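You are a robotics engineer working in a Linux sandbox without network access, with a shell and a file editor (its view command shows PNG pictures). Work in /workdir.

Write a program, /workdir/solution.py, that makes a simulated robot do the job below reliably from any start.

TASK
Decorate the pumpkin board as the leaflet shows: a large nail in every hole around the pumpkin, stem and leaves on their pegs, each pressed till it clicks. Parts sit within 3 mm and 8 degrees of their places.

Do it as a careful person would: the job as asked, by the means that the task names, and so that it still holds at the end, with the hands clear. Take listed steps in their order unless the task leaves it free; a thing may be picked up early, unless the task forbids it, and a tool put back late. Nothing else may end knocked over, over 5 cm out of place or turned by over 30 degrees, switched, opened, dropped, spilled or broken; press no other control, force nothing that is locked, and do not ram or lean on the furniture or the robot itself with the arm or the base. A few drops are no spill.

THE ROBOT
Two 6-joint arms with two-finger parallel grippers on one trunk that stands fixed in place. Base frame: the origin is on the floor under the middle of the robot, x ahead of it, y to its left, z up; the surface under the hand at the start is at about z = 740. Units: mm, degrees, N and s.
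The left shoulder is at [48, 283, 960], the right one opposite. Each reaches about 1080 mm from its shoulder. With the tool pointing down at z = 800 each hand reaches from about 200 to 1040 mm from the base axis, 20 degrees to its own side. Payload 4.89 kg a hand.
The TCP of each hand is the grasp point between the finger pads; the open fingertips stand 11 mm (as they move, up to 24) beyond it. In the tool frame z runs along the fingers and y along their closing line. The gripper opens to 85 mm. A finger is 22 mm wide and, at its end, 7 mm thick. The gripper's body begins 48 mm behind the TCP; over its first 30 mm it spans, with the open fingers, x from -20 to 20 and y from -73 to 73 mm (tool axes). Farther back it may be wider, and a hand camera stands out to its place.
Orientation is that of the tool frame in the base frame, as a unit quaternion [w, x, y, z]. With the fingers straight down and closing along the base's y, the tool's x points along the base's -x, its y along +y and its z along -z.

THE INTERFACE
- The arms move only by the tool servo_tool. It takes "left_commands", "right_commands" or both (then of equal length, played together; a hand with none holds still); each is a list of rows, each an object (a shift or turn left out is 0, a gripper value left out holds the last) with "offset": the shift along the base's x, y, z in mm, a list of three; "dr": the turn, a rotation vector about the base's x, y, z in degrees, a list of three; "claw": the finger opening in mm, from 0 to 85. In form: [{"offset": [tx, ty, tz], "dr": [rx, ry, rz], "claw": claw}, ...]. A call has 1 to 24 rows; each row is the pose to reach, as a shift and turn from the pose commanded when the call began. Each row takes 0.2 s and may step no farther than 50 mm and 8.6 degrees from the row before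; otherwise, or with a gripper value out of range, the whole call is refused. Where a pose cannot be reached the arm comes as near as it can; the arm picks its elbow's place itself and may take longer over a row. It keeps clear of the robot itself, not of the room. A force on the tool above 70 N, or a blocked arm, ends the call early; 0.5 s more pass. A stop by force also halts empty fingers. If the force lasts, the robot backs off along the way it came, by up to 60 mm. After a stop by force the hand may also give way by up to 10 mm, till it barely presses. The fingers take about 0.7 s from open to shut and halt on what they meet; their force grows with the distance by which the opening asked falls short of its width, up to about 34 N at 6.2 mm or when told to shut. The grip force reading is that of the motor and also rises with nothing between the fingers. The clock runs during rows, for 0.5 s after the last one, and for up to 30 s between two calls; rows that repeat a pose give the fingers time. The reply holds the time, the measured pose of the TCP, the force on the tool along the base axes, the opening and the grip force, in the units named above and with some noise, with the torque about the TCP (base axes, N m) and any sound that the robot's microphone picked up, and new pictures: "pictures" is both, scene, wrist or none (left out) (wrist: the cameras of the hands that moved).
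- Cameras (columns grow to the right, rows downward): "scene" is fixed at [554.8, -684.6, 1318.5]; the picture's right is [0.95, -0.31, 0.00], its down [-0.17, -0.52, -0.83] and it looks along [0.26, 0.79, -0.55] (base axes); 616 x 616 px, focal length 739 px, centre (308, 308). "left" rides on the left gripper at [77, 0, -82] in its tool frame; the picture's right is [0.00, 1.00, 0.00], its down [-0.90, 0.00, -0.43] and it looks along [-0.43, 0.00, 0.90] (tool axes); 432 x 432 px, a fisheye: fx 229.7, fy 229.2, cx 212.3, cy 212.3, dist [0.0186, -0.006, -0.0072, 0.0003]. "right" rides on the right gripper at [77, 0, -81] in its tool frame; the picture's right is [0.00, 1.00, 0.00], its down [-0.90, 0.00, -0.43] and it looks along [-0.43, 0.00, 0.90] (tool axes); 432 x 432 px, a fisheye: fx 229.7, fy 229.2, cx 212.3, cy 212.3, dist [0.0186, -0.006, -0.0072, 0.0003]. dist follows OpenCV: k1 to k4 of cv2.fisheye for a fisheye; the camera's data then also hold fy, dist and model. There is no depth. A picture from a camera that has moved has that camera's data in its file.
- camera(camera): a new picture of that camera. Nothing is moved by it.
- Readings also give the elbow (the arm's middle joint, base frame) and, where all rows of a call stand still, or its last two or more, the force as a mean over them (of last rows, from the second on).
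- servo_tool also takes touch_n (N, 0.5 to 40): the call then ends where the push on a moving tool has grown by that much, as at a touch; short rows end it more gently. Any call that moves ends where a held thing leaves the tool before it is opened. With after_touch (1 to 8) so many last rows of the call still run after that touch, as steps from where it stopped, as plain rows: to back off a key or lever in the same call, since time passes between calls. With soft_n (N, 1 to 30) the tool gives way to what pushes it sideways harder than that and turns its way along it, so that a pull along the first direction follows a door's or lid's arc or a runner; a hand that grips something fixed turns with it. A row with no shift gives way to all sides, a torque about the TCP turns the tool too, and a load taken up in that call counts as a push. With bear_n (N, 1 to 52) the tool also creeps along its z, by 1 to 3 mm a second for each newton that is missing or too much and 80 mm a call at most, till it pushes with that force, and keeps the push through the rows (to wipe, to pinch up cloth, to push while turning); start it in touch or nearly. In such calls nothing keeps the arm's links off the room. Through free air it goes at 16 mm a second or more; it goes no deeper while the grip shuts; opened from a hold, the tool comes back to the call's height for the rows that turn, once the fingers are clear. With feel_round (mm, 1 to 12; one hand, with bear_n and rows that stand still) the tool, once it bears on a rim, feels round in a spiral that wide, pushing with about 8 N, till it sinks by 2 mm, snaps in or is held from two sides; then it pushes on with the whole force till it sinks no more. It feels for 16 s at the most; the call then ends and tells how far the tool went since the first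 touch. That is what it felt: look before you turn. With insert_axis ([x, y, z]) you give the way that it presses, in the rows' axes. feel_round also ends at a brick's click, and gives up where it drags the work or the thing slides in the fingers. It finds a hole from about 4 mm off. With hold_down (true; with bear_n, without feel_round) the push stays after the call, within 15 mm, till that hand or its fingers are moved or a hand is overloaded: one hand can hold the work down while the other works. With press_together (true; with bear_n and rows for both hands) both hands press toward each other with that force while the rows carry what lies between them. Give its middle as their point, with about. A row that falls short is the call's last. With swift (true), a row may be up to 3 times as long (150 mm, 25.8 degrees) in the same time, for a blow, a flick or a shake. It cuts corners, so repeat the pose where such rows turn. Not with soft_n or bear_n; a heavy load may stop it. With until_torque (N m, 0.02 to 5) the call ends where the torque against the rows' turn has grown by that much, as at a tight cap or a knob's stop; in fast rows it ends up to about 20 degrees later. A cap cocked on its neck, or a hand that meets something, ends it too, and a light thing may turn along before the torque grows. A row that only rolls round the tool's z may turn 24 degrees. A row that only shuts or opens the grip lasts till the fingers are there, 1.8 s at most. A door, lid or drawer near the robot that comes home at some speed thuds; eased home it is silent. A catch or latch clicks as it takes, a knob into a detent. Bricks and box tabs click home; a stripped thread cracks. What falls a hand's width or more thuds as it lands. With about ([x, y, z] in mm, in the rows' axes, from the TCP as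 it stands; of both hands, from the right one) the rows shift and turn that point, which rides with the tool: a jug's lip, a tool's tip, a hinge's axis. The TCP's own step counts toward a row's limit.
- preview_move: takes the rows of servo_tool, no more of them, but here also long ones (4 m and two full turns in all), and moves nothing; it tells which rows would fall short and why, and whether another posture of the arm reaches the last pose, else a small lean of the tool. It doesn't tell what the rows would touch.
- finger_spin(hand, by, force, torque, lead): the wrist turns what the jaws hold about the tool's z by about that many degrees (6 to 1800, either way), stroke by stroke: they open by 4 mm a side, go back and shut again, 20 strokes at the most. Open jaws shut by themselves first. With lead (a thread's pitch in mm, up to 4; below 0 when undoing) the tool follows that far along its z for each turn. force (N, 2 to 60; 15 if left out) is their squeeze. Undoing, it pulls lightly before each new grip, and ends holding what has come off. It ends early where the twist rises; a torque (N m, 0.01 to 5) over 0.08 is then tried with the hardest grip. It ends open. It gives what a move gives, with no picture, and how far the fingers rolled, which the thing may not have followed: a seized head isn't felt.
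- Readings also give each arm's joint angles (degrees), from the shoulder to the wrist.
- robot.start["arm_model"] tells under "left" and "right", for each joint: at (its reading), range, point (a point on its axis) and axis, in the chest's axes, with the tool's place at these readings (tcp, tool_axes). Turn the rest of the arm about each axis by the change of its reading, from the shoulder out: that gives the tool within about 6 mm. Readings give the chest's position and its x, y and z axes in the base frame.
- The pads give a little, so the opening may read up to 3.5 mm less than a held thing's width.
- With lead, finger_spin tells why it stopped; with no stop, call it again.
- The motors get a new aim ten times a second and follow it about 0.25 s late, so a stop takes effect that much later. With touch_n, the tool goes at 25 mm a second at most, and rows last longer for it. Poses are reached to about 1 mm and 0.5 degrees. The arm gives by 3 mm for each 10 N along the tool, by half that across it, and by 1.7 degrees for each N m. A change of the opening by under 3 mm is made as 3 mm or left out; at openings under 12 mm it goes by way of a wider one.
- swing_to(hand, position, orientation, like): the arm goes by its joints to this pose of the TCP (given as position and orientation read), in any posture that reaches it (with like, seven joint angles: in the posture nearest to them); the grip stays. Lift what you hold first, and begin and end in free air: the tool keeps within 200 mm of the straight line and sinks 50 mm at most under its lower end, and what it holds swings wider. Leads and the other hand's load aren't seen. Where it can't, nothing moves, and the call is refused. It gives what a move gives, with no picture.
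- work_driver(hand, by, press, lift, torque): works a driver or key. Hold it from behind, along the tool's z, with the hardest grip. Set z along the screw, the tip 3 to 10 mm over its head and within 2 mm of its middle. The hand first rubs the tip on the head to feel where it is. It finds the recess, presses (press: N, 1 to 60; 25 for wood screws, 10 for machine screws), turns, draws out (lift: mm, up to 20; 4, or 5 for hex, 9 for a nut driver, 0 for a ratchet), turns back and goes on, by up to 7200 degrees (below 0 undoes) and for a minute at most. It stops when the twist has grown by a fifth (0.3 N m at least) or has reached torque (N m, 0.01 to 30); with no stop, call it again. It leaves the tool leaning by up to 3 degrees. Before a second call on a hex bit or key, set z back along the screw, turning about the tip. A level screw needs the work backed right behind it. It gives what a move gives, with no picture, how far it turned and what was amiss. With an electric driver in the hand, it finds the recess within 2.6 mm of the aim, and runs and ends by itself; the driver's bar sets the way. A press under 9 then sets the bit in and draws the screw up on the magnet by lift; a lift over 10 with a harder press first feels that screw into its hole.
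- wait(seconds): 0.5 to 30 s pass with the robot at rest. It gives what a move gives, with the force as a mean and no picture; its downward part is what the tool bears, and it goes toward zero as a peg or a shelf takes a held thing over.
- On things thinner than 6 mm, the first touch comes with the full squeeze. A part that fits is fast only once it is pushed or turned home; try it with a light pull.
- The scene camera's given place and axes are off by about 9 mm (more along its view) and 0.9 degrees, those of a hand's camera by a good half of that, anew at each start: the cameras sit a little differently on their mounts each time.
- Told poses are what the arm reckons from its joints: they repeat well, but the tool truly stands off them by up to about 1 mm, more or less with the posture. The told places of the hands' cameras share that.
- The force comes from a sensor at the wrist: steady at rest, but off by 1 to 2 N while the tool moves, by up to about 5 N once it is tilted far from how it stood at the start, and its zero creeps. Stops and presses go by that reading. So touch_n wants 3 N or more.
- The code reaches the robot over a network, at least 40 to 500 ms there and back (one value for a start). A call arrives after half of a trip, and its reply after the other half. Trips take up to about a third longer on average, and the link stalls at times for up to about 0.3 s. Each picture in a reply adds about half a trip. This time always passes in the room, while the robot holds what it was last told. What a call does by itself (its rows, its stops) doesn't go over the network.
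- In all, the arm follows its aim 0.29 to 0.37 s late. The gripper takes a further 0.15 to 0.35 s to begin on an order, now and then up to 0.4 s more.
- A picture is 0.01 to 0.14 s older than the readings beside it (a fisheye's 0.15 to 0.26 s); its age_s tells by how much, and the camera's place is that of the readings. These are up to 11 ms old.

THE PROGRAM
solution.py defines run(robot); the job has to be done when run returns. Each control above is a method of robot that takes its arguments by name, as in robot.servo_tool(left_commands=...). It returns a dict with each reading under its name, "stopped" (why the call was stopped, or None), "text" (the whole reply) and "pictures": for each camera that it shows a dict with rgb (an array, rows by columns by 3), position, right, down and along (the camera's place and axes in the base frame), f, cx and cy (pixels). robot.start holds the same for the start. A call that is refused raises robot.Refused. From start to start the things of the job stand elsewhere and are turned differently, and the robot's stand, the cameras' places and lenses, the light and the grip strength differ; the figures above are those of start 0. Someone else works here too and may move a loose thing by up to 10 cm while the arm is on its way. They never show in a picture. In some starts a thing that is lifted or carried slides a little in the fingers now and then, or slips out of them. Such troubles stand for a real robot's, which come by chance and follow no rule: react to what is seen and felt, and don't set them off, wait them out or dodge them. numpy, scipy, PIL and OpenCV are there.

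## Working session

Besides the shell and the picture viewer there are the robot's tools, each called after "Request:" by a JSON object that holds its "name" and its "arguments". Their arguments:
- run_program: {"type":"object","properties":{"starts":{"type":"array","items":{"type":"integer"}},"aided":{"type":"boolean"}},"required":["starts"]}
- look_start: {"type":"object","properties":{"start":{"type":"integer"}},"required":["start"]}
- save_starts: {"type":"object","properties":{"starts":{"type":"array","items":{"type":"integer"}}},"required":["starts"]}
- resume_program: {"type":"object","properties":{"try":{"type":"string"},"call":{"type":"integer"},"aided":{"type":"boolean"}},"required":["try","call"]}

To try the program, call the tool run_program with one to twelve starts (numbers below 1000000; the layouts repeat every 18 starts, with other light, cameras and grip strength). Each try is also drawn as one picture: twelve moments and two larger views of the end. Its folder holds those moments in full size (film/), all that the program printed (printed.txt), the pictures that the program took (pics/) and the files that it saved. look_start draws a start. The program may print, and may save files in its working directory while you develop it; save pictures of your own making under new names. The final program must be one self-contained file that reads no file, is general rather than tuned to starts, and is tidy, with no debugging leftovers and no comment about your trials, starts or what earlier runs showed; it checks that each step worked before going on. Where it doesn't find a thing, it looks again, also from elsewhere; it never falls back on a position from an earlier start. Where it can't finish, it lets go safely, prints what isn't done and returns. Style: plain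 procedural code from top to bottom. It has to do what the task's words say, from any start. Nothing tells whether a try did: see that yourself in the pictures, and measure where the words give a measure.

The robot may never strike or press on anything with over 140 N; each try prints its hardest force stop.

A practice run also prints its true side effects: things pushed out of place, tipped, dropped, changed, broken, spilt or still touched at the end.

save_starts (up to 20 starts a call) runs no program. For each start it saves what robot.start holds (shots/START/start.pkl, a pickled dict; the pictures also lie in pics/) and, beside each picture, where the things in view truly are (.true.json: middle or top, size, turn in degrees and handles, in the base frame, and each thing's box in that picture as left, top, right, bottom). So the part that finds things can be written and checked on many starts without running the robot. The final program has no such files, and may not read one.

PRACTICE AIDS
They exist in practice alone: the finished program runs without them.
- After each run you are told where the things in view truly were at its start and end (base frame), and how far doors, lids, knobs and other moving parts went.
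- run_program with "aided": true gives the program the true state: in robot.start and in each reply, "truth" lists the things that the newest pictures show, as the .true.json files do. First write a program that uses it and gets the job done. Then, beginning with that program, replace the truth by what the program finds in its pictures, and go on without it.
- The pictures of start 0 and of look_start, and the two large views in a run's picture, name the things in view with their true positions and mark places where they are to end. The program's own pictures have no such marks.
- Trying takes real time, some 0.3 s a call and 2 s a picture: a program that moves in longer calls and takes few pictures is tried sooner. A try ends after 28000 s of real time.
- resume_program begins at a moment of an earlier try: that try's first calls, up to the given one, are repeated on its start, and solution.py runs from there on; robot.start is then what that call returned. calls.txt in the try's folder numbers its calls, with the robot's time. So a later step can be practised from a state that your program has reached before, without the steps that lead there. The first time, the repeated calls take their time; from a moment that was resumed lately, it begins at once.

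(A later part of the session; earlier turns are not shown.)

```bash
cd /workdir && cat src/80_act.py src/90_run.py
```

```text
# ---------------------------------------------------------------- taking and laying down

LOOK_OPENING = 50


def middle_of(thing):
    return shapes_of(thing)[0][0].mean(0)


def find_again(thing, pics):
    """The thing as the pictures show it at or near its old place, or None."""
    middle = middle_of(thing)
    if thing['name'] != 'nail':
        return find_part(thing['name'], pics, grid(middle, 80, 2.0))
    found = find_standing_nails(pics) if thing['stance'] == 'standing' else find_loose_nails(pics, grid(middle, 50, 1.0), 0.3)
    others = [other for other in S['loose'] if other is not thing and other['name'] == 'nail' and other['score'] > SURE]
    found = [nail for nail in found if nail['stance'] == thing['stance'] and np.linalg.norm(nail['pose'][:2] - middle) < 35
             and not any(same_nail(nail['pose'], other['pose']) for other in others)]
    return max(found, key=lambda nail: nail['score'] + 0.2 * same_nail(nail['pose'], thing['pose']), default=None)


def examine(hand, thing, pics):
    """Updates the thing from the pictures, and from views all round it where they leave a doubt; forgets it if it is gone."""
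    found = find_again(thing, pics) if pics else None
    if not (found and found['score'] > SURE and found['lead'] > 0.25 and abs(wrap(found['pose'][2] - thing['pose'][2])) < 90):
        note('doubt', found and (found['pose'], round(float(found['score']), 2), round(float(found['lead']), 2)))
        pics = pics + look_over(hand, [middle_of(thing) + 30 * along(bearing) for bearing in (0, 120, 240)], 115)
        found = find_again(thing, pics) if pics else None
    note('look', thing['name'], thing['pose'], thing['score'], '->', found and (found['pose'], round(float(found['score']), 2), round(float(found['lead']), 2)))
    if found:
        thing.update(found, examined=True)
    else:
        if thing['score'] > SURE:
            S['search'] = [spot for spot in (thing.get('origin'), thing['pose'][:2]) if spot is not None]
        forget(thing)
    return bool(found)


def look_before_grip(hand, thing, grip):
    """Pictures of the thing with the hand turned as it is to grip."""
    room, pose = obstacles(hand), grip_pose(hand, thing, grip)
    opening = max(LOOK_OPENING, grip['opening'] + 8)
    pics = look_over(hand, [middle_of(thing)], 125, [(*pose[3:], 0)], opening) or look_over(hand, [middle_of(thing)], 125)
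    for width in (opening, grip['opening']):
        over = hover(hand, pose, width, room)
        if over is not None and travel(hand, over, width, room):
            return pics + [look(hand)]
    return pics


def draw_out(hand, nail):
    """Rocks the held nail out of its block; returns whether the block has stayed on the table."""
    start, block = S['pose'][hand], min(S['blocks'], key=lambda pose: np.linalg.norm(pose[:2] - nail['pose'][:2]))
    strokes = [moved(start, np.r_[1.5 * along(170 * k), 0.45 * k]) for k in range(32)]
    follow(hand, np.r_[np.repeat(strokes, 3, 0), [raised(start, 16)] * 3])
    pose, agreement = fit_outline([look(hand)], BLOCK, block, 0, BOARD_THICK, 4, (6.0, 3.0, 2.0))
    note('block', pose - block, agreement)
    if agreement > 0.6 and np.abs(pose - block).max() < 5:
        return True
    lower(hand, 16, 5.0, 1.0)
    return False


def take(hand, thing, grip):
    """Grips the thing and lifts it; returns whether the fingers hold it as planned."""
    room, pose = obstacles(hand, thing, thing['foot']), grip_pose(hand, thing, grip)
    if not can_grip(hand, thing, grip, room, 'tight'):
        note('cannot grip')
        return False
    load = load_of(hand, thing, grip)
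    over = hover(hand, pose, grip['opening'], room, load)
    if not travel(hand, over, grip['opening'], room):
        note('no way to grip')
        return False
    pose = unwound(hand, pose)
    ends = carried(pose, hand_points(round(grip['opening']))[0])
    if grip['kind'] == 'faces':
        floor, reach = 0.8, 2.3
    elif thing['stance'] != 'lying':
        floor, reach = 0.0, 0.0
    else:
        floor = ends[:, 2].min() - S['table'][hand] - thing['foot']
        reach = floor + 2.5
    touched = lower(hand, over[2] - pose[2] - 4, 6.0, 4.0) or lower(hand, 4 + reach)
    height = S['pose'][hand][2] - pose[2] + floor
    note('take', hand, grip['kind'], grip['tilt'], grip['yaw'], grip['point'], 'touched', touched, height, measured(hand)[0] - pose[:3])
    if height < 2.5:
        rise(hand, max(floor, 0.4) if touched else reach)
        width = set_fingers(hand, 0)
        note('width', width, S['reading'][hand + '_gripper_force'])
        as_planned = width > 8 if grip['kind'] == 'askew' else abs(width - grip['width']) < 2.6
        low = S['pose'][hand][2] - S['table'][hand] - thing['foot']
        if as_planned and (width > 1 or grip['kind'] == 'faces') and (thing['stance'] != 'standing' or draw_out(hand, thing)):
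            S['held'] = dict(thing=dict(thing), grip=grip, load=load, width=width, low=low, tries=0)
            forget(thing)
            rise(hand, over[2] - S['pose'][hand][2], 5.0)
            return True
        set_fingers(hand, grip['opening'])
    rise(hand, over[2] - S['pose'][hand][2])
    return False


def check_grip(hand):
    held, width = S['held'], opening_of(hand)
    if abs(width - held['width']) > 1.5:
        held['width'] = width
        if width < 1:
            lose(hand)
        raise RuntimeError(f"the {held['thing']['name']} has slipped")


def carry(hand, goal):
    if not travel(hand, goal, None, obstacles(hand)):
        raise RuntimeError(f"there is no way to carry the {S['held']['thing']['name']}")
    check_grip(hand)


def let_go(hand, lift=30):
    set_fingers(hand, max(S['held']['grip']['opening'], opening_of(hand) + 6))
    S['held'] = None
    rise(hand, lift, 6.0)


def put_down_here(hand):
    """Lowers the held thing onto whatever is under it."""
    lower(hand, S['pose'][hand][2] - S['table'][hand], 4.0, 2.5)
    S['search'] = [S['pose'][hand][:2]]
    let_go(hand)


def lay_down(hand, goal):
    """Lays the held thing on a free spot, turned so that it is easy to take."""
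    held = S['held']
    thing, grip = held['thing'], dict(held['grip'], **held['grip'].get('laid', {}))
    held['tries'] += 1
    lying = plan_rest(hand, thing, grip, goal) if held['tries'] < 3 else None
    if lying is None:
        put_down_here(hand)
        return
    pose = grip_pose(hand, lying, grip)
    carry(hand, raised(pose, 35))
    lower(hand, 28, 5.0, 3.0) or lower(hand, 7.5)
    note('laid', lying['pose'], S['pose'][hand][2] - pose[2], opening_of(hand))
    let_go(hand)
    S['loose'].append(dict(lying, score=1.0, origin=thing['pose'][:2]))


# ---------------------------------------------------------------- setting things into the board

PROBES = ((0, 0), (1.8, 0), (-1.8, 0), (0.9, 1.6), (-0.9, -1.6), (0.9, -1.6), (-0.9, 1.6), (3.6, 0), (-3.6, 0))


def over_pumpkin(hand, hole):
    """Brings the held nail over the pumpkin's middle, turned as the hole needs it, and finds the board from there."""
    for _ in range(3):
        yaws = setting_yaws(hand, hole, obstacles(hand))
        if not yaws:
            break
        middle = placed(S['board'], PUMPKIN_MIDDLE) - 20 * along(yaws[0])
        carry(hand, nail_pose(hand, middle, 14, yaws[0]))
        before = S['board']
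        if not follow_board(look(hand)):
            find_board(hand)
        elif np.abs(S['board'] - before).max() < 5:
            return middle, S['pose'][hand][3]
    raise RuntimeError('there is no way to the hole')


def set_nail(hand, hole):
    """Feels the held nail into the hole and pushes it down."""
    middle, yaw = over_pumpkin(hand, hole)
    note('board', S['board'])
    if not (lower(hand, 8, 5.0, 2.0) or lower(hand, 11)):
        raise RuntimeError('the nail does not reach the board')
    drop = S['pose'][hand][2] - nail_pose(hand, middle, 0, yaw)[2]
    S['note'] = dict(hole=hole, drop=drop)
    tip = HELD_TIP + drop * NAIL_AXIS
    S['held']['load'] = np.linspace(HELD_HEAD, tip, 10)
    rise(hand, 9)
    spot = placed(S['board'], HOLES[hole])
    carry(hand, nail_pose(hand, spot, 8, yaw, tip))
    seen = follow_board(look(hand), fit_board)
    note('nail', hole, 'yaw', yaw, 'drop', drop, seen, placed(np.r_[0, 0, -yaw], placed(S['board'], HOLES[hole]) - spot))
    spot = placed(S['board'], HOLES[hole])
    for offset in PROBES:
        flat = nail_pose(hand, placed(np.r_[spot, yaw], offset), 0, yaw, tip)
        glide(hand, raised(flat, 2.5))
        lower(hand, 7, 3.0, 0.5)
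        depth = flat[2] - S['pose'][hand][2]
        note('probe', offset, depth, placed(np.r_[0, 0, -yaw], (measured(hand)[0] - flat[:3])[:2]))
        if depth > 1.0:
            check_grip(hand)
            S['set'].append(hole)
            lower(hand, 21 - depth, 17.0, 0.8)
            note('pushed', flat[2] - measured(hand)[0][2], placed(np.r_[0, 0, -yaw], (measured(hand)[0] - flat[:3])[:2]), S['clicked'], S['reading'][hand + '_wrist_force'])
            return
        rise(hand, 2.5)
    rise(hand, 10)


def held_part(hand, pic, guess):
    """The held part's pose as the picture shows it."""
    name = S['held']['thing']['name']
    foot = measured(hand)[0][2] - S['table'][hand] - S['held']['low']
    pose, agreement = fit_outline([pic], part_outline(name), guess, foot, PART_THICK, 2, tint=0.6)
    note('held', pose - guess, agreement)
    if agreement < 0.4:
        raise RuntimeError(f'the {name} has shifted in the fingers')
    return pose


def set_part(hand, name):
    """Works the held part onto its peg and pushes it down."""
    grip = S['held']['grip']
    attitudes = [(*grip_pose(hand, on_board(name), grip)[3:], 0)]
    pics = look_over(hand, [placed(S['board'], PUMPKIN_MIDDLE)], 165, attitudes, S['held']['width'])
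    if not (pics and follow_board(pics[0])):
        find_board(hand)
    home = grip_pose(hand, on_board(name), grip)
    home[2] = board_top(hand) + S['held']['low']
    carry(hand, raised(home, 30))
    home, part = unwound(hand, home), on_board(name)['pose']
    for height in (14, 11.5):
        pic = look(hand)
        seen = follow_board(pic, fit_board)
        error = (measured(hand)[0] - home[:3])[:2]
        part = held_part(hand, pic, part + np.r_[error, 0])
        goal = on_board(name)['pose']
        spin = wrap(goal[2] - part[2])
        note('part', name, goal - part, seen, S['board'])
        home = np.r_[placed(np.r_[goal[:2], spin], home[:2] + error - part[:2]), home[2], home[3] + spin, home[4]]
        part = goal
        glide(hand, raised(home, height))
    lower(hand, 6, 3.0, 0.4)
    note('touch', S['pose'][hand][2] - home[2], measured(hand)[0] - home[:3])
    for radius in (0.8, 1.4, 2.0, 2.6, None):
        height = S['pose'][hand][2] - home[2]
        if height < PEG_TALL - 1.6:
            check_grip(hand)
            S['set'].append(name)
            lower(hand, height + 7, 17.0, 0.7)
            note('pushed', measured(hand)[0] - home[:3], S['clicked'], S['reading'][hand + '_wrist_force'])
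            if S['clicked'] or S['pose'][hand][2] - home[2] < 3:
                return
            S['set'].remove(name)
            break
        if radius:
            top = raised(home, height - 1.3)
            spiral = [moved(top, np.r_[(radius - 0.6 + a / 1200) * along(a), 0]) for a in np.linspace(0, 720, 20)]
            follow(hand, [top, *spiral, top, top])
            lower(hand, 3, 3.0, 0.4)
            note('wiggled', radius, S['pose'][hand][2] - home[2], measured(hand)[0] - home[:3])
    rise(hand, 20)


def place_of(goal):
    """Where the thing for this goal stands, and how high its top is over the board."""
    return (placed(S['board'], PEGS[goal]), PART_THICK) if goal in PEGS else (placed(S['board'], HOLES[goal]), NAIL_STANDS)


def is_on_peg(hand, name):
    spot = place_of(name)[0]
    pics = look_over(hand, [spot], 150)
    part = find_part(name, pics, grid(spot, 80, 2.0)) if pics else None
    note('on peg', part and part['pose'] - on_board(name)['pose'])
    return bool(part) and np.linalg.norm(part['pose'][:2] - spot) < 5 and abs(wrap(part['pose'][2] - S['board'][2])) < 12


def press_home(hand, goal):
    """Presses on the set thing with the shut fingers till it clicks; returns how high it then stands, or None."""
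    spot, top = place_of(goal)
    room = obstacles(hand)
    poses = np.array([pose_for(np.array([0, 0, fingertip(0)]), np.r_[spot, board_top(hand) + top], yaw, tilt)
                      for yaw in range(-180, 180, 15) for tilt in (0, -8, 8, -16, 16, -25, 25)])
    costs = strain(hand, raised(poses, 25)) + np.abs(poses[:, 4]) / 4 + np.abs(wrap(poses[:, 3] - S['pose'][hand][3])) / 90
    for pose in poses[np.argsort(costs)[:20]]:
        if is_clear(hand, raised(pose, 6)[None], 0, room)[0] and travel(hand, raised(pose, 25), 0, room):
            touched = lower(hand, 13, 6.0, 3.0) or lower(hand, 15)
            touched &= goal not in PEGS or S['pose'][hand][2] - pose[2] < PEG_TALL - 3
            rest = S['reading'][hand + '_wrist_force'][2]
            note('press touch', touched, measured(hand)[0] - pose[:3], rest)
            for _ in range(12):
                if touched and not S['clicked'] and S['reading'][hand + '_wrist_force'][2] - rest < 47:
                    rise(hand, -2.5, 0.8)
                    note('press', measured(hand)[0] - pose[:3], S['reading'][hand + '_wrist_force'], S['clicked'])
            height = measured(hand)[0][2] - pose[2]
            rise(hand, pose[2] + 25 - S['pose'][hand][2], 5.0)
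            return height if touched else None
    raise RuntimeError('there is no way to press')


def finish(hand, goal):
    """Lets go of the set thing and sees to it that it has clicked."""
    if S['held']:
        let_go(hand, 25)
    height = 0.0
    if not S['clicked']:
        find_board(hand)
        height = press_home(hand, goal) if goal not in PEGS or is_on_peg(hand, goal) else None
    if height is None:
        S['set'].remove(goal)
        S['search'] = [place_of(goal)[0]]
    elif S['clicked'] or height < 0.6:
        S['done'].append(goal)


# ---------------------------------------------------------------- the job

GOALS = [*PEGS, *range(len(HOLES))]


def things_for(goal):
    return [thing for thing in S['loose'] if thing['name'] == (goal if goal in PEGS else 'nail')]


def choose(goal, least):
    """The thing to take next and how, or None. Nails beside the board go first, while it is still bare."""
    def rank(thing):
        handy = 'origin' in thing and not thing['failed']
        return np.linalg.norm(thing['pose'][:2] - S['board'][:2]) / 5000 + 0.2 * len(thing['failed']) - min(thing['score'], SURE) - handy

    for thing in sorted(things_for(goal), key=rank):
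        if thing['score'] > least and len(thing['failed']) < 10 * thing['score'] - 2:
            plan = plan_pick(thing, goal)
            if plan:
                return thing, *plan[1:]
            note('no plan', thing['pose'], thing['score'])
    return None


def fetch(goal, thing, hand, grip, direct):
    """Takes the thing, and sets it into its place if the grip allows that."""
    note('GOAL', goal, hand, grip['kind'], grip['tilt'], direct)
    activate(hand)
    S['clicked'] = False
    thing['failed'].append(grip_key(hand, grip))
    if examine(hand, thing, look_before_grip(hand, thing, grip)) and take(hand, thing, grip) and direct:
        (set_part if goal in PEGS else set_nail)(hand, goal)


def check_on(things):
    thing = max(things, key=lambda thing: thing['score'])
    thing['examined'] = True
    examine('left' if thing['pose'][1] > 0 else 'right', thing, [])


def advance(goal):
    """Does the next thing that the goal needs; returns False where nothing is left to try."""
    hand, things = S['active'], things_for(goal)
    unchecked = [thing for thing in things if not thing.get('examined')]
    doubtful = [thing for thing in unchecked if thing['score'] <= SURE]
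    if goal in S['set']:
        finish(hand, goal)
    elif S['held']:
        lay_down(hand, goal)
    elif S['search']:
        note('search', S['search'][-1])
        if search_around(hand, S['search'].pop()):
            S['search'] = []
    elif doubtful and sum(thing['score'] > SURE for thing in things) < len(GOALS) - len(S['set']):
        check_on(doubtful)
    elif choice := choose(goal, SURE):
        fetch(goal, *choice)
    elif unchecked:
        check_on(unchecked)
    elif choice := choose(goal, 0.3):
        fetch(goal, *choice)
    elif S['surveys'].count(len(S['set'])) < 3:
        survey()
    else:
        return False
    return True


def withdraw():
    if S['held']:
        put_down_here(S['active'])
    activate(None)


def run(robot):
    S.update(robot=robot, reading=robot.start, clicked=False, told={}, pose={}, active=None, held=None, loose=[], search=[],
             set=[], done=[], calibrated=[], surveys=[], mount={hand: np.zeros(6) for hand in HANDS},
             table={hand: 740.0 for hand in HANDS}, **{'table hue': {}})
    troubles = (RuntimeError, ValueError, IndexError, robot.Refused)
    for hand in HANDS:
        take_bearings(hand)
    for hand in HANDS:
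        glide(hand, parked(hand))
    for goal in GOALS:
        for _ in range(80):
            try:
                if goal in S['done'] or not advance(goal):
                    break
            except troubles as trouble:
                note('TROUBLE', repr(trouble), traceback.format_exc().split('File')[-1].replace('\n', ' ')[-150:] if not isinstance(trouble, RuntimeError) else '')
    for _ in range(3):
        try:
            withdraw()
        except troubles as trouble:
            print(trouble)
    missing = [goal if goal in PEGS else f'nail {goal + 1}' for goal in GOALS if goal not in S['done']]
    print('Not done: ' + ', '.join(missing) if missing else 'Done: every part and nail has clicked home.')
```

```bash
cd /workdir && cat src/60_plan.py src/65_grips.py
```

```text
# ---------------------------------------------------------------- reach, room and ways
# A hand's pose is (x, y, z, yaw, tilt), with the TCP's place.

ARM_BASE = np.array([60.0, 420.0, 960.0])
UPPER_ARM, FOREARM, ARM_OFFSET, WRIST_LINK, WRIST_TO_TCP = 425.0, 392.2, 134.0, 100.0, 241.8
BALL = np.array([(0, 0, -1)] + [(*(r * along(a)), z) for r, z in ((0.7, -0.7), (1, 0)) for a in range(0, 360, 45)])
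NO_LOAD = np.zeros((0, 3))
CRUISE = 52.0


def parked(hand):
    """Where a hand waits while the other one works."""
    return np.array([420, 370 * SIDE[hand], 1000, 0, 0], float)


def pose_for(point, spot, yaw, tilt):
    """The pose that brings a point of the tool's frame to a spot."""
    return np.r_[spot - attitude(yaw, tilt) @ point, yaw, tilt]


def moved(pose, shift):
    return pose + np.r_[shift, 0, 0]


def raised(pose, height):
    return moved(pose, height * UP)


def carried(poses, points):
    """Points of the tool's frame in the base frame."""
    return poses[..., None, :3] + points @ np.swapaxes(attitude(poses[..., 3], poses[..., 4]), -1, -2)


def posture(hand, poses):
    """The arm's stretch, heading and wrist roll at each pose, and points along its wrist and forearm."""
    base = ARM_BASE * [1, SIDE[hand], 1]
    axes = attitude(poses[:, 3], poses[:, 4])
    x, z = axes[..., 0], axes[..., 2]
    wrist = poses[:, :3] - WRIST_TO_TCP * z - base
    lean = np.degrees(np.arcsin(np.minimum(ARM_OFFSET / np.hypot(*wrist.T[:2]), 1)))
    heading = heading_of(wrist.T) + SIDE[hand] * lean
    ahead, aside = at_height(along(heading), 0), at_height(along(heading + 90), 0)
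    link = np.cross(z, aside)
    link /= np.linalg.norm(link, axis=1, keepdims=True)
    knuckle = wrist - WRIST_LINK * link
    out, up = (knuckle * ahead).sum(1), knuckle[:, 2]
    span = np.hypot(out, up)
    roll = np.degrees(np.arctan2((x * np.cross(link, z)).sum(1), -(x * link).sum(1)))
    rise = np.arctan2(up, out) + np.arccos(np.minimum((UPPER_ARM ** 2 + span ** 2 - FOREARM ** 2) / (2 * UPPER_ARM * span), 1))
    elbow = UPPER_ARM * (np.cos(rise)[:, None] * ahead + np.sin(rise)[:, None] * UP)
    end = knuckle + SIDE[hand] * ARM_OFFSET * aside
    bones = ((wrist + 90 * z, wrist - 20 * z, 4), (wrist, knuckle - 20 * link, 4), (knuckle, end, 5), (end, elbow, 9))
    return span, heading, roll, base + np.concatenate([np.linspace(a, b, n, axis=1) for a, b, n in bones], 1)


def strain(hand, poses, slack=0.0):
    """How near each pose is to the arm's limits: 0 well inside, infinite out of reach."""
    span, _, roll, _ = posture(hand, poses)
    cost = (np.maximum(span - 740, 0) / 45) ** 2 + np.maximum(np.abs(roll) - 155, 0) / 15
    return np.where((span < 809 + slack) & (span > 220 - slack) & (np.abs(roll) < 171 + slack), cost, np.inf)


def skin(box, spacing):
    """Points all over a box's faces."""
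    lines = [np.linspace(a, b, int(np.ceil(abs(b - a) / spacing)) + 1) for a, b in np.reshape(box, (3, 2))]
    points = np.stack(np.meshgrid(*lines, indexing='ij'), -1)
    outer = np.ones(points.shape[:3], bool)
    outer[1:-1, 1:-1, 1:-1] = False
    return points[outer]


@lru_cache(None)
def hand_points(opening):
    """Points on the finger ends, and on the rest of the hand with its camera."""
    boxes = finger_boxes(opening)
    ends = [skin(box, 4) for box in boxes[0::4] + boxes[1::4]]
    boxes = boxes[2::4] + boxes[3::4] + [(-20, 20, -40, 40, -70, -48), (55, 99, -22, 22, -104, -60),
                                         (40, 77, -15, 15, -140, -100), (-62, -40, -20, 20, -125, -78)]
    barrel = [(*(radius * along(a)), z) for z, radius in ((-64, 38), (-80, 40), (-100, 43), (-120, 45), (-140, 45))
              for a in range(0, 360, 15)]
    return np.concatenate(ends), np.concatenate([skin(box, 10) for box in boxes] + [barrel])


def shapes_of(thing):
    """A loose thing as outlines, each with its height over the table."""
    if thing['name'] != 'nail':
        return [(placed(thing['pose'], part_outline(thing['name'])), thing['foot'] + PART_THICK)]
    if thing['stance'] != 'lying':
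        top = NAIL_STANDS if thing['stance'] == 'standing' else NAIL_LENGTH + 1
        return [(placed(thing['pose'], HEAD_RADIUS * SQUARE), thing['foot'] + top)]
    boxes = ((0, NAIL_LENGTH / 2, 1, 4.0), (-6, 13, 1, 5.4), (-12, 7, 1, 7.0), (-HEAD_BACK, 1, HEAD_RADIUS, 2 * HEAD_RADIUS))
    return [(placed(thing['pose'], SQUARE * [length, width] + [x, 0]), thing['foot'] + top) for x, length, width, top in boxes]


def obstacles(hand, without=None, foot=0.0):
    """Height maps of all that is in a hand's way, widened for its finger ends, its body and its arm."""
    things = [thing for thing in S['loose'] if thing is not without and thing['score'] > SURE + 0.04 * len(thing['failed'])]
    shapes = [shape for thing in things for shape in shapes_of(thing)]
    for name, peg in PEGS.items():
        outline, height = (part_outline(name), PART_THICK) if name in S['set'] else (PEG_HALF * SQUARE, PEG_TALL)
        shapes.append((placed(S['board'], peg + outline), BOARD_THICK + height))
    shapes += [(placed(S['board'], hole + HEAD_RADIUS * SQUARE), BOARD_THICK + NAIL_STANDS + 2)
               for k, hole in enumerate(HOLES) if k in S['set']]
    shapes += [(parked(other)[:2] + 120 * along(np.arange(0, 360, 30)), WALL) for other in HANDS if other != hand]
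    heights = supports()
    for outline, height in sorted(shapes, key=lambda shape: shape[1]):
        paint(heights, outline, float(height))
    heights = np.maximum(heights, S['others'])
    heights[heights > foot + 0.5] += 1.5
    body = grown(heights, 5)
    return dict(tight=grown(heights, 1), roomy=grown(heights, 3), body=body, arm=cv2.dilate(body, np.ones((25, 25))))


def is_clear(hand, poses, opening, room, gap=0.0, load=NO_LOAD, fit='roomy'):
    """At which of the poses the arm, the hand and its load stay the gap above everything."""
    ends, body = hand_points(round(opening))
    clear = np.ones(len(poses), bool)
    for points, layer, margin in ((np.r_[ends, load], fit, 0), (body, 'body', 2), (None, 'arm', 8)):
        if clear.any():
            if points is None:
                spots = (posture(hand, poses[clear])[3][:, :, None] + 45 * BALL).reshape(clear.sum(), -1, 3)
            else:
                spots = carried(poses[clear], points)
            clear[clear] = (spots[..., 2] - S['table'][hand] - lookup(room[layer], spots) >= gap + margin).all(1)
    return clear


def unwound(hand, pose):
    """The same pose, with its yaw counted within the wrist's range."""
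    heading = posture(hand, pose[None])[1][0]
    return np.r_[pose[:3], heading + wrap(pose[3] - heading), pose[4]]


def between(start, goal, pivot=0.0, step=40.0):
    """Rows from one pose to another; seen from above, a point pivot mm behind the TCP goes straight."""
    def back(poses):
        return pivot * attitude(poses[..., 3], poses[..., 4])[..., :2, 2]

    swing = np.hypot(*(goal - start)[3:])
    length = np.linalg.norm((goal - start)[:3] - np.r_[back(goal) - back(start), 0]) + pivot * np.radians(swing)
    shares = np.linspace(0, 1, int(max(length / step, swing / 7.2)) + 2)[1:, None]
    poses = start + shares * (goal - start)
    poses[:, :2] += back(poses) - back(start) - shares * (back(goal) - back(start))
    return poses


def route(hand, start, goal, opening, room, load=NO_LOAD):
    """Rows of a clear way between two poses in free air, or None."""
    start, goal = unwound(hand, start), unwound(hand, goal)
    middle = (start + goal) / 2
    hub = np.r_[640, 0.5 * middle[1] + 60 * SIDE[hand], max(middle[2], S['table'][hand] + 150), middle[3], 0]
    ends = np.r_[hand_points(round(opening))[0], load]
    cruise = [raised(pose, max(S['table'][hand] + CRUISE - carried(pose, ends)[:, 2].min(), 0)) for pose in (start, goal)]
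    ways = [cruise, []] if np.linalg.norm((goal - start)[:2]) > 130 else [[]]
    for height in (20, 45, 80):
        level = max(start[2], goal[2]) + height - 20
        ways += [[raised(middle, height)], [raised(start, height), raised(goal, height)],
                 [raised(start, level - start[2]), raised(goal, level - goal[2])]]
    ways += [[hub], [raised(start, 25), hub, raised(goal, 25)], [raised(start, 70), raised(hub, 60), raised(goal, 70)]]
    for way in ways:
        corners = [start, *way, goal]
        for pivot in (0.0, WRIST_TO_TCP):
            fine = np.concatenate([between(a, b, pivot, 12.0) for a, b in zip(corners, corners[1:])])
            roll = posture(hand, fine)[2]
            if (np.isfinite(strain(hand, fine, 2.5)).all() and (np.abs(np.diff(roll)) < 90).all()
                    and is_clear(hand, fine, opening, room, 5.0, load).all()):
                legs = [between(a, b, pivot) for a, b in zip(corners, corners[1:])]
                return np.concatenate([np.r_[leg, leg[-1:]] for leg in legs])
    return None


# ---------------------------------------------------------------- choosing grips and places

CAMERA = np.array([77.0, 0.0, -82.0])
HELD_HEAD = np.array([-7.3, 0.0, 20.6])
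PICK_TILT = 50.0
SET_TILT = PICK_TILT - 90 + NAIL_SLOPE
NAIL_AXIS = attitude(0, SET_TILT).T @ -UP
HELD_TIP = HELD_HEAD + NAIL_LENGTH * NAIL_AXIS
# Spot, yaw and width of the grip across each part's sides.
PART_GRIPS = {'stem': ((0, 8), 90, 24.8), 'yellow leaf': ((-7, 1.2), -10.5, 34.0), 'green leaf': ((7, 1.6), 13.2, 34.0)}
TILTS = (0, 10, -10, 20, -20, 30, -30, 40, 50)


def pad_point(width, tilt, height):
    """The middle of the pads at this height over their lowest corner."""
    s, c = np.sin(np.radians(abs(tilt))), np.cos(np.radians(tilt))
    inward = min(11, height / (2 * s + 1e-9))
    return np.array([np.sign(tilt) * (inward - 11), 0, fingertip(width) - (height - inward * s) / c])


def grips_for(thing):
    """The ways to take a thing: each brings a point of the tool to a spot of the thing.

    For an upright nail, laid tells how spot, yaw and tilt change when it is laid down.
    """
    def grip(kind, point, spot, yaw, tilt, width, opening, cost, **laid):
        return dict(kind=kind, point=point, spot=spot, yaw=yaw, tilt=tilt, width=width, opening=opening, cost=cost, **laid)

    head = (-HEAD_BACK, 0, HEAD_RADIUS)
    if thing['name'] != 'nail':
        middle, heading, width = PART_GRIPS[thing['name']]
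        ways = [('sides', middle, heading, width, 0)]
        for skew in range(-75, 91, 15):
            x, y = placed(np.r_[0, 0, -heading - skew], part_outline(thing['name'])).T
            spot = placed(np.r_[0, 0, heading + skew], (x.mean(), (y.min() + y.max()) / 2))
            ways.append(('askew', spot, heading + skew, np.ptp(y), 2.5 + abs(np.sin(np.radians(2 * skew))) + abs(skew) / 90))
        return [grip(kind, pad_point(width, tilt, 4.5), (*spot, 6), yaw + flip, tilt, width, span + spare,
                     price + abs(tilt - 10) / 20 + (spare < 10))
                for kind, spot, yaw, span, price in ways for flip in (0, 180) for tilt in TILTS for spare in (7, 13)]
    if thing['stance'] == 'standing':
        return [grip('head', HELD_HEAD, (0, 0, NAIL_STANDS - 1), yaw, SET_TILT, 10.4, 20, 0,
                     laid=dict(spot=head, yaw=180, tilt=PICK_TILT)) for yaw in range(0, 360, 15)]
    if thing['stance'] == 'upended':
        return [grip('stalk', (0, 0, fingertip(3) - 5) - height * UP @ attitude(0, tilt), (0, 0, 0), yaw, tilt, 2.5, 14,
                     height / 20 + abs(tilt + 15) / 20, laid=dict(spot=head, yaw=0, tilt=tilt + 50))
                for yaw in range(0, 360, 15) for tilt in (-30, -15, 0) for height in (24, 35)]
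    grips = [grip('head', HELD_HEAD, head, 180, PICK_TILT, 10.4, opening, cost) for opening, cost in ((20, 0), (16, 1))]
    for flip, tilt in [(flip, tilt) for flip in (0, 180) for tilt in TILTS]:
        price = abs(tilt - 5) / 20
        grips += [grip('shank', pad_point(3, tilt, 3.0 - 0.1 * x), (x, 0, 3.5 - 0.1 * x), flip + skew, tilt, 2.5,
                       opening + 0.45 * abs(skew), price + abs(skew) / 15 + abs(x + 3) / 8 + (12 - opening) / 4)
                  for x in (-3, 4, 11, 18) for skew in (0, 15, -15, 30, -30) for opening in (12, 8)]
        grips += [grip('faces', np.array([x, 0, fingertip(1) + 1.9]), head, 90 + flip + skew, tilt,
                       1.0, 12, 1.5 + price + abs(skew) / 12 + (x / 9) ** 2)
                  for x in (0, 5, -5, 8, -8, 11, -11) for skew in (0, 10, -10, 20, -20)]
    return grips


def grip_pose(hand, thing, grip):
    spot = np.r_[placed(thing['pose'], grip['spot'][:2]), S['table'][hand] + thing['foot'] + grip['spot'][2]]
    return pose_for(grip['point'], spot, thing['pose'][2] + grip['yaw'], grip['tilt'])


def load_of(hand, thing, grip):
    """Points on the underside of the held thing, in the tool's frame."""
    if grip['kind'] == 'head':
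        return np.linspace(HELD_HEAD, HELD_TIP, 10)
    outline = np.linspace((-20, 0), (20, 0), 10) if thing['name'] == 'nail' else edge_points(part_outline(thing['name']), 4)[0]
    pose = grip_pose(hand, thing, grip)
    return (at_height(placed(thing['pose'], outline), S['table'][hand] + thing['foot']) - pose[:3]) @ attitude(*pose[3:])


def hover(hand, pose, opening, room, load=NO_LOAD, least=30):
    """The lowest pose over this one from which the hand can move off sideways, or None."""
    poses = np.array([raised(pose, least + more) for more in (0, 12, 28, 60)])
    good = np.isfinite(strain(hand, poses)) & is_clear(hand, poses, opening, room, 6.0, load)
    return poses[good.argmax()] if good.any() else None


def can_grip(hand, thing, grip, room, fit):
    pose = grip_pose(hand, thing, grip)
    return (np.isfinite(strain(hand, pose[None])[0])
            and all(is_clear(hand, pose[None], opening, room, fit=fit)[0] for opening in (grip['opening'], grip['width']))
            and hover(hand, pose, grip['opening'], room, load_of(hand, thing, grip)) is not None)


def on_board(name):
    """The part as it is to lie."""
    return dict(name=name, pose=np.r_[placed(S['board'], PEGS[name]), S['board'][2]], foot=BOARD_THICK)


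def nail_pose(hand, spot, height, yaw, tip=HELD_TIP, tilt=SET_TILT):
    """The pose that holds the nail upright, its tip at this height over a spot of the board."""
    return pose_for(tip, np.r_[spot, board_top(hand) + height], yaw, tilt)


def setting_yaws(hand, hole, room):
    """The yaws at which the hand can set a nail into the hole and see it do so, the best first."""
    spot, middle = placed(S['board'], HOLES[hole]), placed(S['board'], PUMPKIN_MIDDLE)
    others = placed(S['board'], HOLES[[k for k in range(len(HOLES)) if k in S['set']]]) - spot
    options = []
    for yaw in range(-180, 180, 10):
        poses = np.array([nail_pose(hand, spot, -14, yaw), nail_pose(hand, spot, 25, yaw),
                          nail_pose(hand, middle - 20 * along(yaw), -3, yaw)])
        seen = placed(np.r_[0, 0, -yaw], others)
        hidden = ((np.abs(seen[:, 1]) < 12) & (np.abs(seen[:, 0] + 20) < 50)).any()
        cost = strain(hand, poses).max() + abs(posture(hand, poses)[2][0]) / 40 + 3 * hidden
        if cost < 20 and is_clear(hand, poses, 20, room, 1.0).all():
            options.append((cost, yaw))
    return [yaw for _, yaw in sorted(options)]


def leads_home(hand, thing, grip, goal, room):
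    """Whether the hand can set the thing into its place without another grip."""
    if thing['name'] != 'nail':
        return can_grip(hand, on_board(goal), grip, room, 'tight')
    if ('yaws', goal) not in room:
        room['yaws', goal] = setting_yaws(hand, goal, room)
    return grip['kind'] == 'head' and len(room['yaws', goal]) > 0


def grip_key(hand, grip):
    return hand, grip['kind'], grip['yaw'], grip['tilt']


def best_grip(thing, goal, rooms, direct):
    """The cheapest way to take a thing, as (cost, hand, grip, direct), or None."""
    grips = [grip for grip in grips_for(thing) if not direct or grip['kind'] in ('head', 'sides')]
    options = []
    for hand in rooms:
        poses = np.array([grip_pose(hand, thing, grip) for grip in grips])
        costs = strain(hand, raised(poses, 30))
        if direct and thing['name'] != 'nail':
            costs += strain(hand, np.array([raised(grip_pose(hand, on_board(goal), grip), 30) for grip in grips]))
        for cost, grip in zip(costs, grips):
            cost += grip['cost'] + (hand != S['active']) + 3 * thing['failed'].count(grip_key(hand, grip))
            cost += 1.5 * sum(key[1] == grip['kind'] for key in thing['failed'])
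            options += [(cost + more, hand, grip, fit) for more, fit in ((0, 'roomy'), (2.5, 'tight')) if cost < np.inf]
    for cost, hand, grip, fit in sorted(options, key=lambda option: option[0]):
        if can_grip(hand, thing, grip, rooms[hand], fit) and (not direct or leads_home(hand, thing, grip, goal, rooms[hand])):
            return cost + 7 * (not direct), hand, grip, direct
    return None


def plan_pick(thing, goal):
    """The cheaper of taking the thing straight to its place and of laying it down handier first."""
    rooms = {hand: obstacles(hand, thing, thing['foot']) for hand in HANDS}
    plan = None if thing.get('leaning') else best_grip(thing, goal, rooms, True)
    if plan and plan[0] < 7:
        return plan
    plans = [plan for plan in (plan, best_grip(thing, goal, rooms, False)) if plan]
    return min(plans, key=lambda plan: plan[0]) if plans else None


def plan_rest(hand, thing, grip, goal):
    """Where to lay the held thing so that it is easy to take again: the thing as it would lie, or None."""
    rooms = {other: obstacles(other) for other in HANDS}
    spots = cells(20).reshape(-1, 2)
    free = ndimage.distance_transform_edt(rooms[hand]['tight'][::4, ::4] == 0) * 4
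    free = np.minimum(lookup(enlarge(free, 4), spots), spots[:, 0] - S['front'] - 25)
    costs = np.linalg.norm(spots - (590, 150 * SIDE[hand]), axis=1) + 5 * np.maximum(90 - free, 0)
    options = []
    for tried, k in enumerate(np.argsort(np.where(free > 45, costs, np.inf))[:min(60, (free > 45).sum())]):
        for heading in range(0, 360, 20):
            lying = dict(thing, pose=np.r_[spots[k], heading], foot=0.0, stance='lying', leaning=False, failed=[])
            if can_grip(hand, lying, grip, rooms[hand], 'roomy'):
                plans = [best_grip(dict(lying, pose=lying['pose'] + [0, 0, roll]), goal, rooms, True) for roll in (-15, 15)]
                if all(plans) and abs(wrap(heading)) > 25:
                    options.append((sum(plan[0] for plan in plans) + strain(hand, grip_pose(hand, lying, grip)[None])[0], lying))
        if options and min(cost for cost, _ in options) < 4 + tried:
            break
    return min(options, key=lambda option: option[0])[1] if options else None


def viewpoints(hand, spot, attitudes, room, opening, lowest=125):
    """Clear poses that bring the hand's camera close over a spot of the table, the best first."""
    shifts = [np.zeros(2)] + [r * along(a) for r in (30, 60, 100) for a in range(0, 360, 45)]
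    places = np.array([(*shift, height) for shift in shifts for height in lowest + np.array([0, 15, 35, 60, 95, 145])])
    poses, costs = [], []
    for yaw, tilt, price in attitudes:
        axes = attitude(yaw, tilt)
        sight = -places @ axes
        aimed = (np.abs(np.degrees(np.arctan2(-sight[:, 0], sight[:, 2])) - 15) < 40) & (np.abs(sight[:, 1]) < 0.6 * sight[:, 2])
        tcp = np.r_[spot, S['table'][hand]] + places - axes @ CAMERA
        poses.append(np.c_[tcp, np.tile((yaw, tilt), (len(places), 1))][aimed])
        costs.append((price + places[:, 2] + 1.2 * np.linalg.norm(places[:, :2], axis=1))[aimed])
    poses, costs = np.concatenate(poses), np.concatenate(costs)
    costs = costs + 5 * strain(hand, poses)
    for k in np.argsort(costs)[:np.isfinite(costs).sum()]:
        if is_clear(hand, poses[k][None], opening, room, 10.0)[0]:
            yield poses[k]
```

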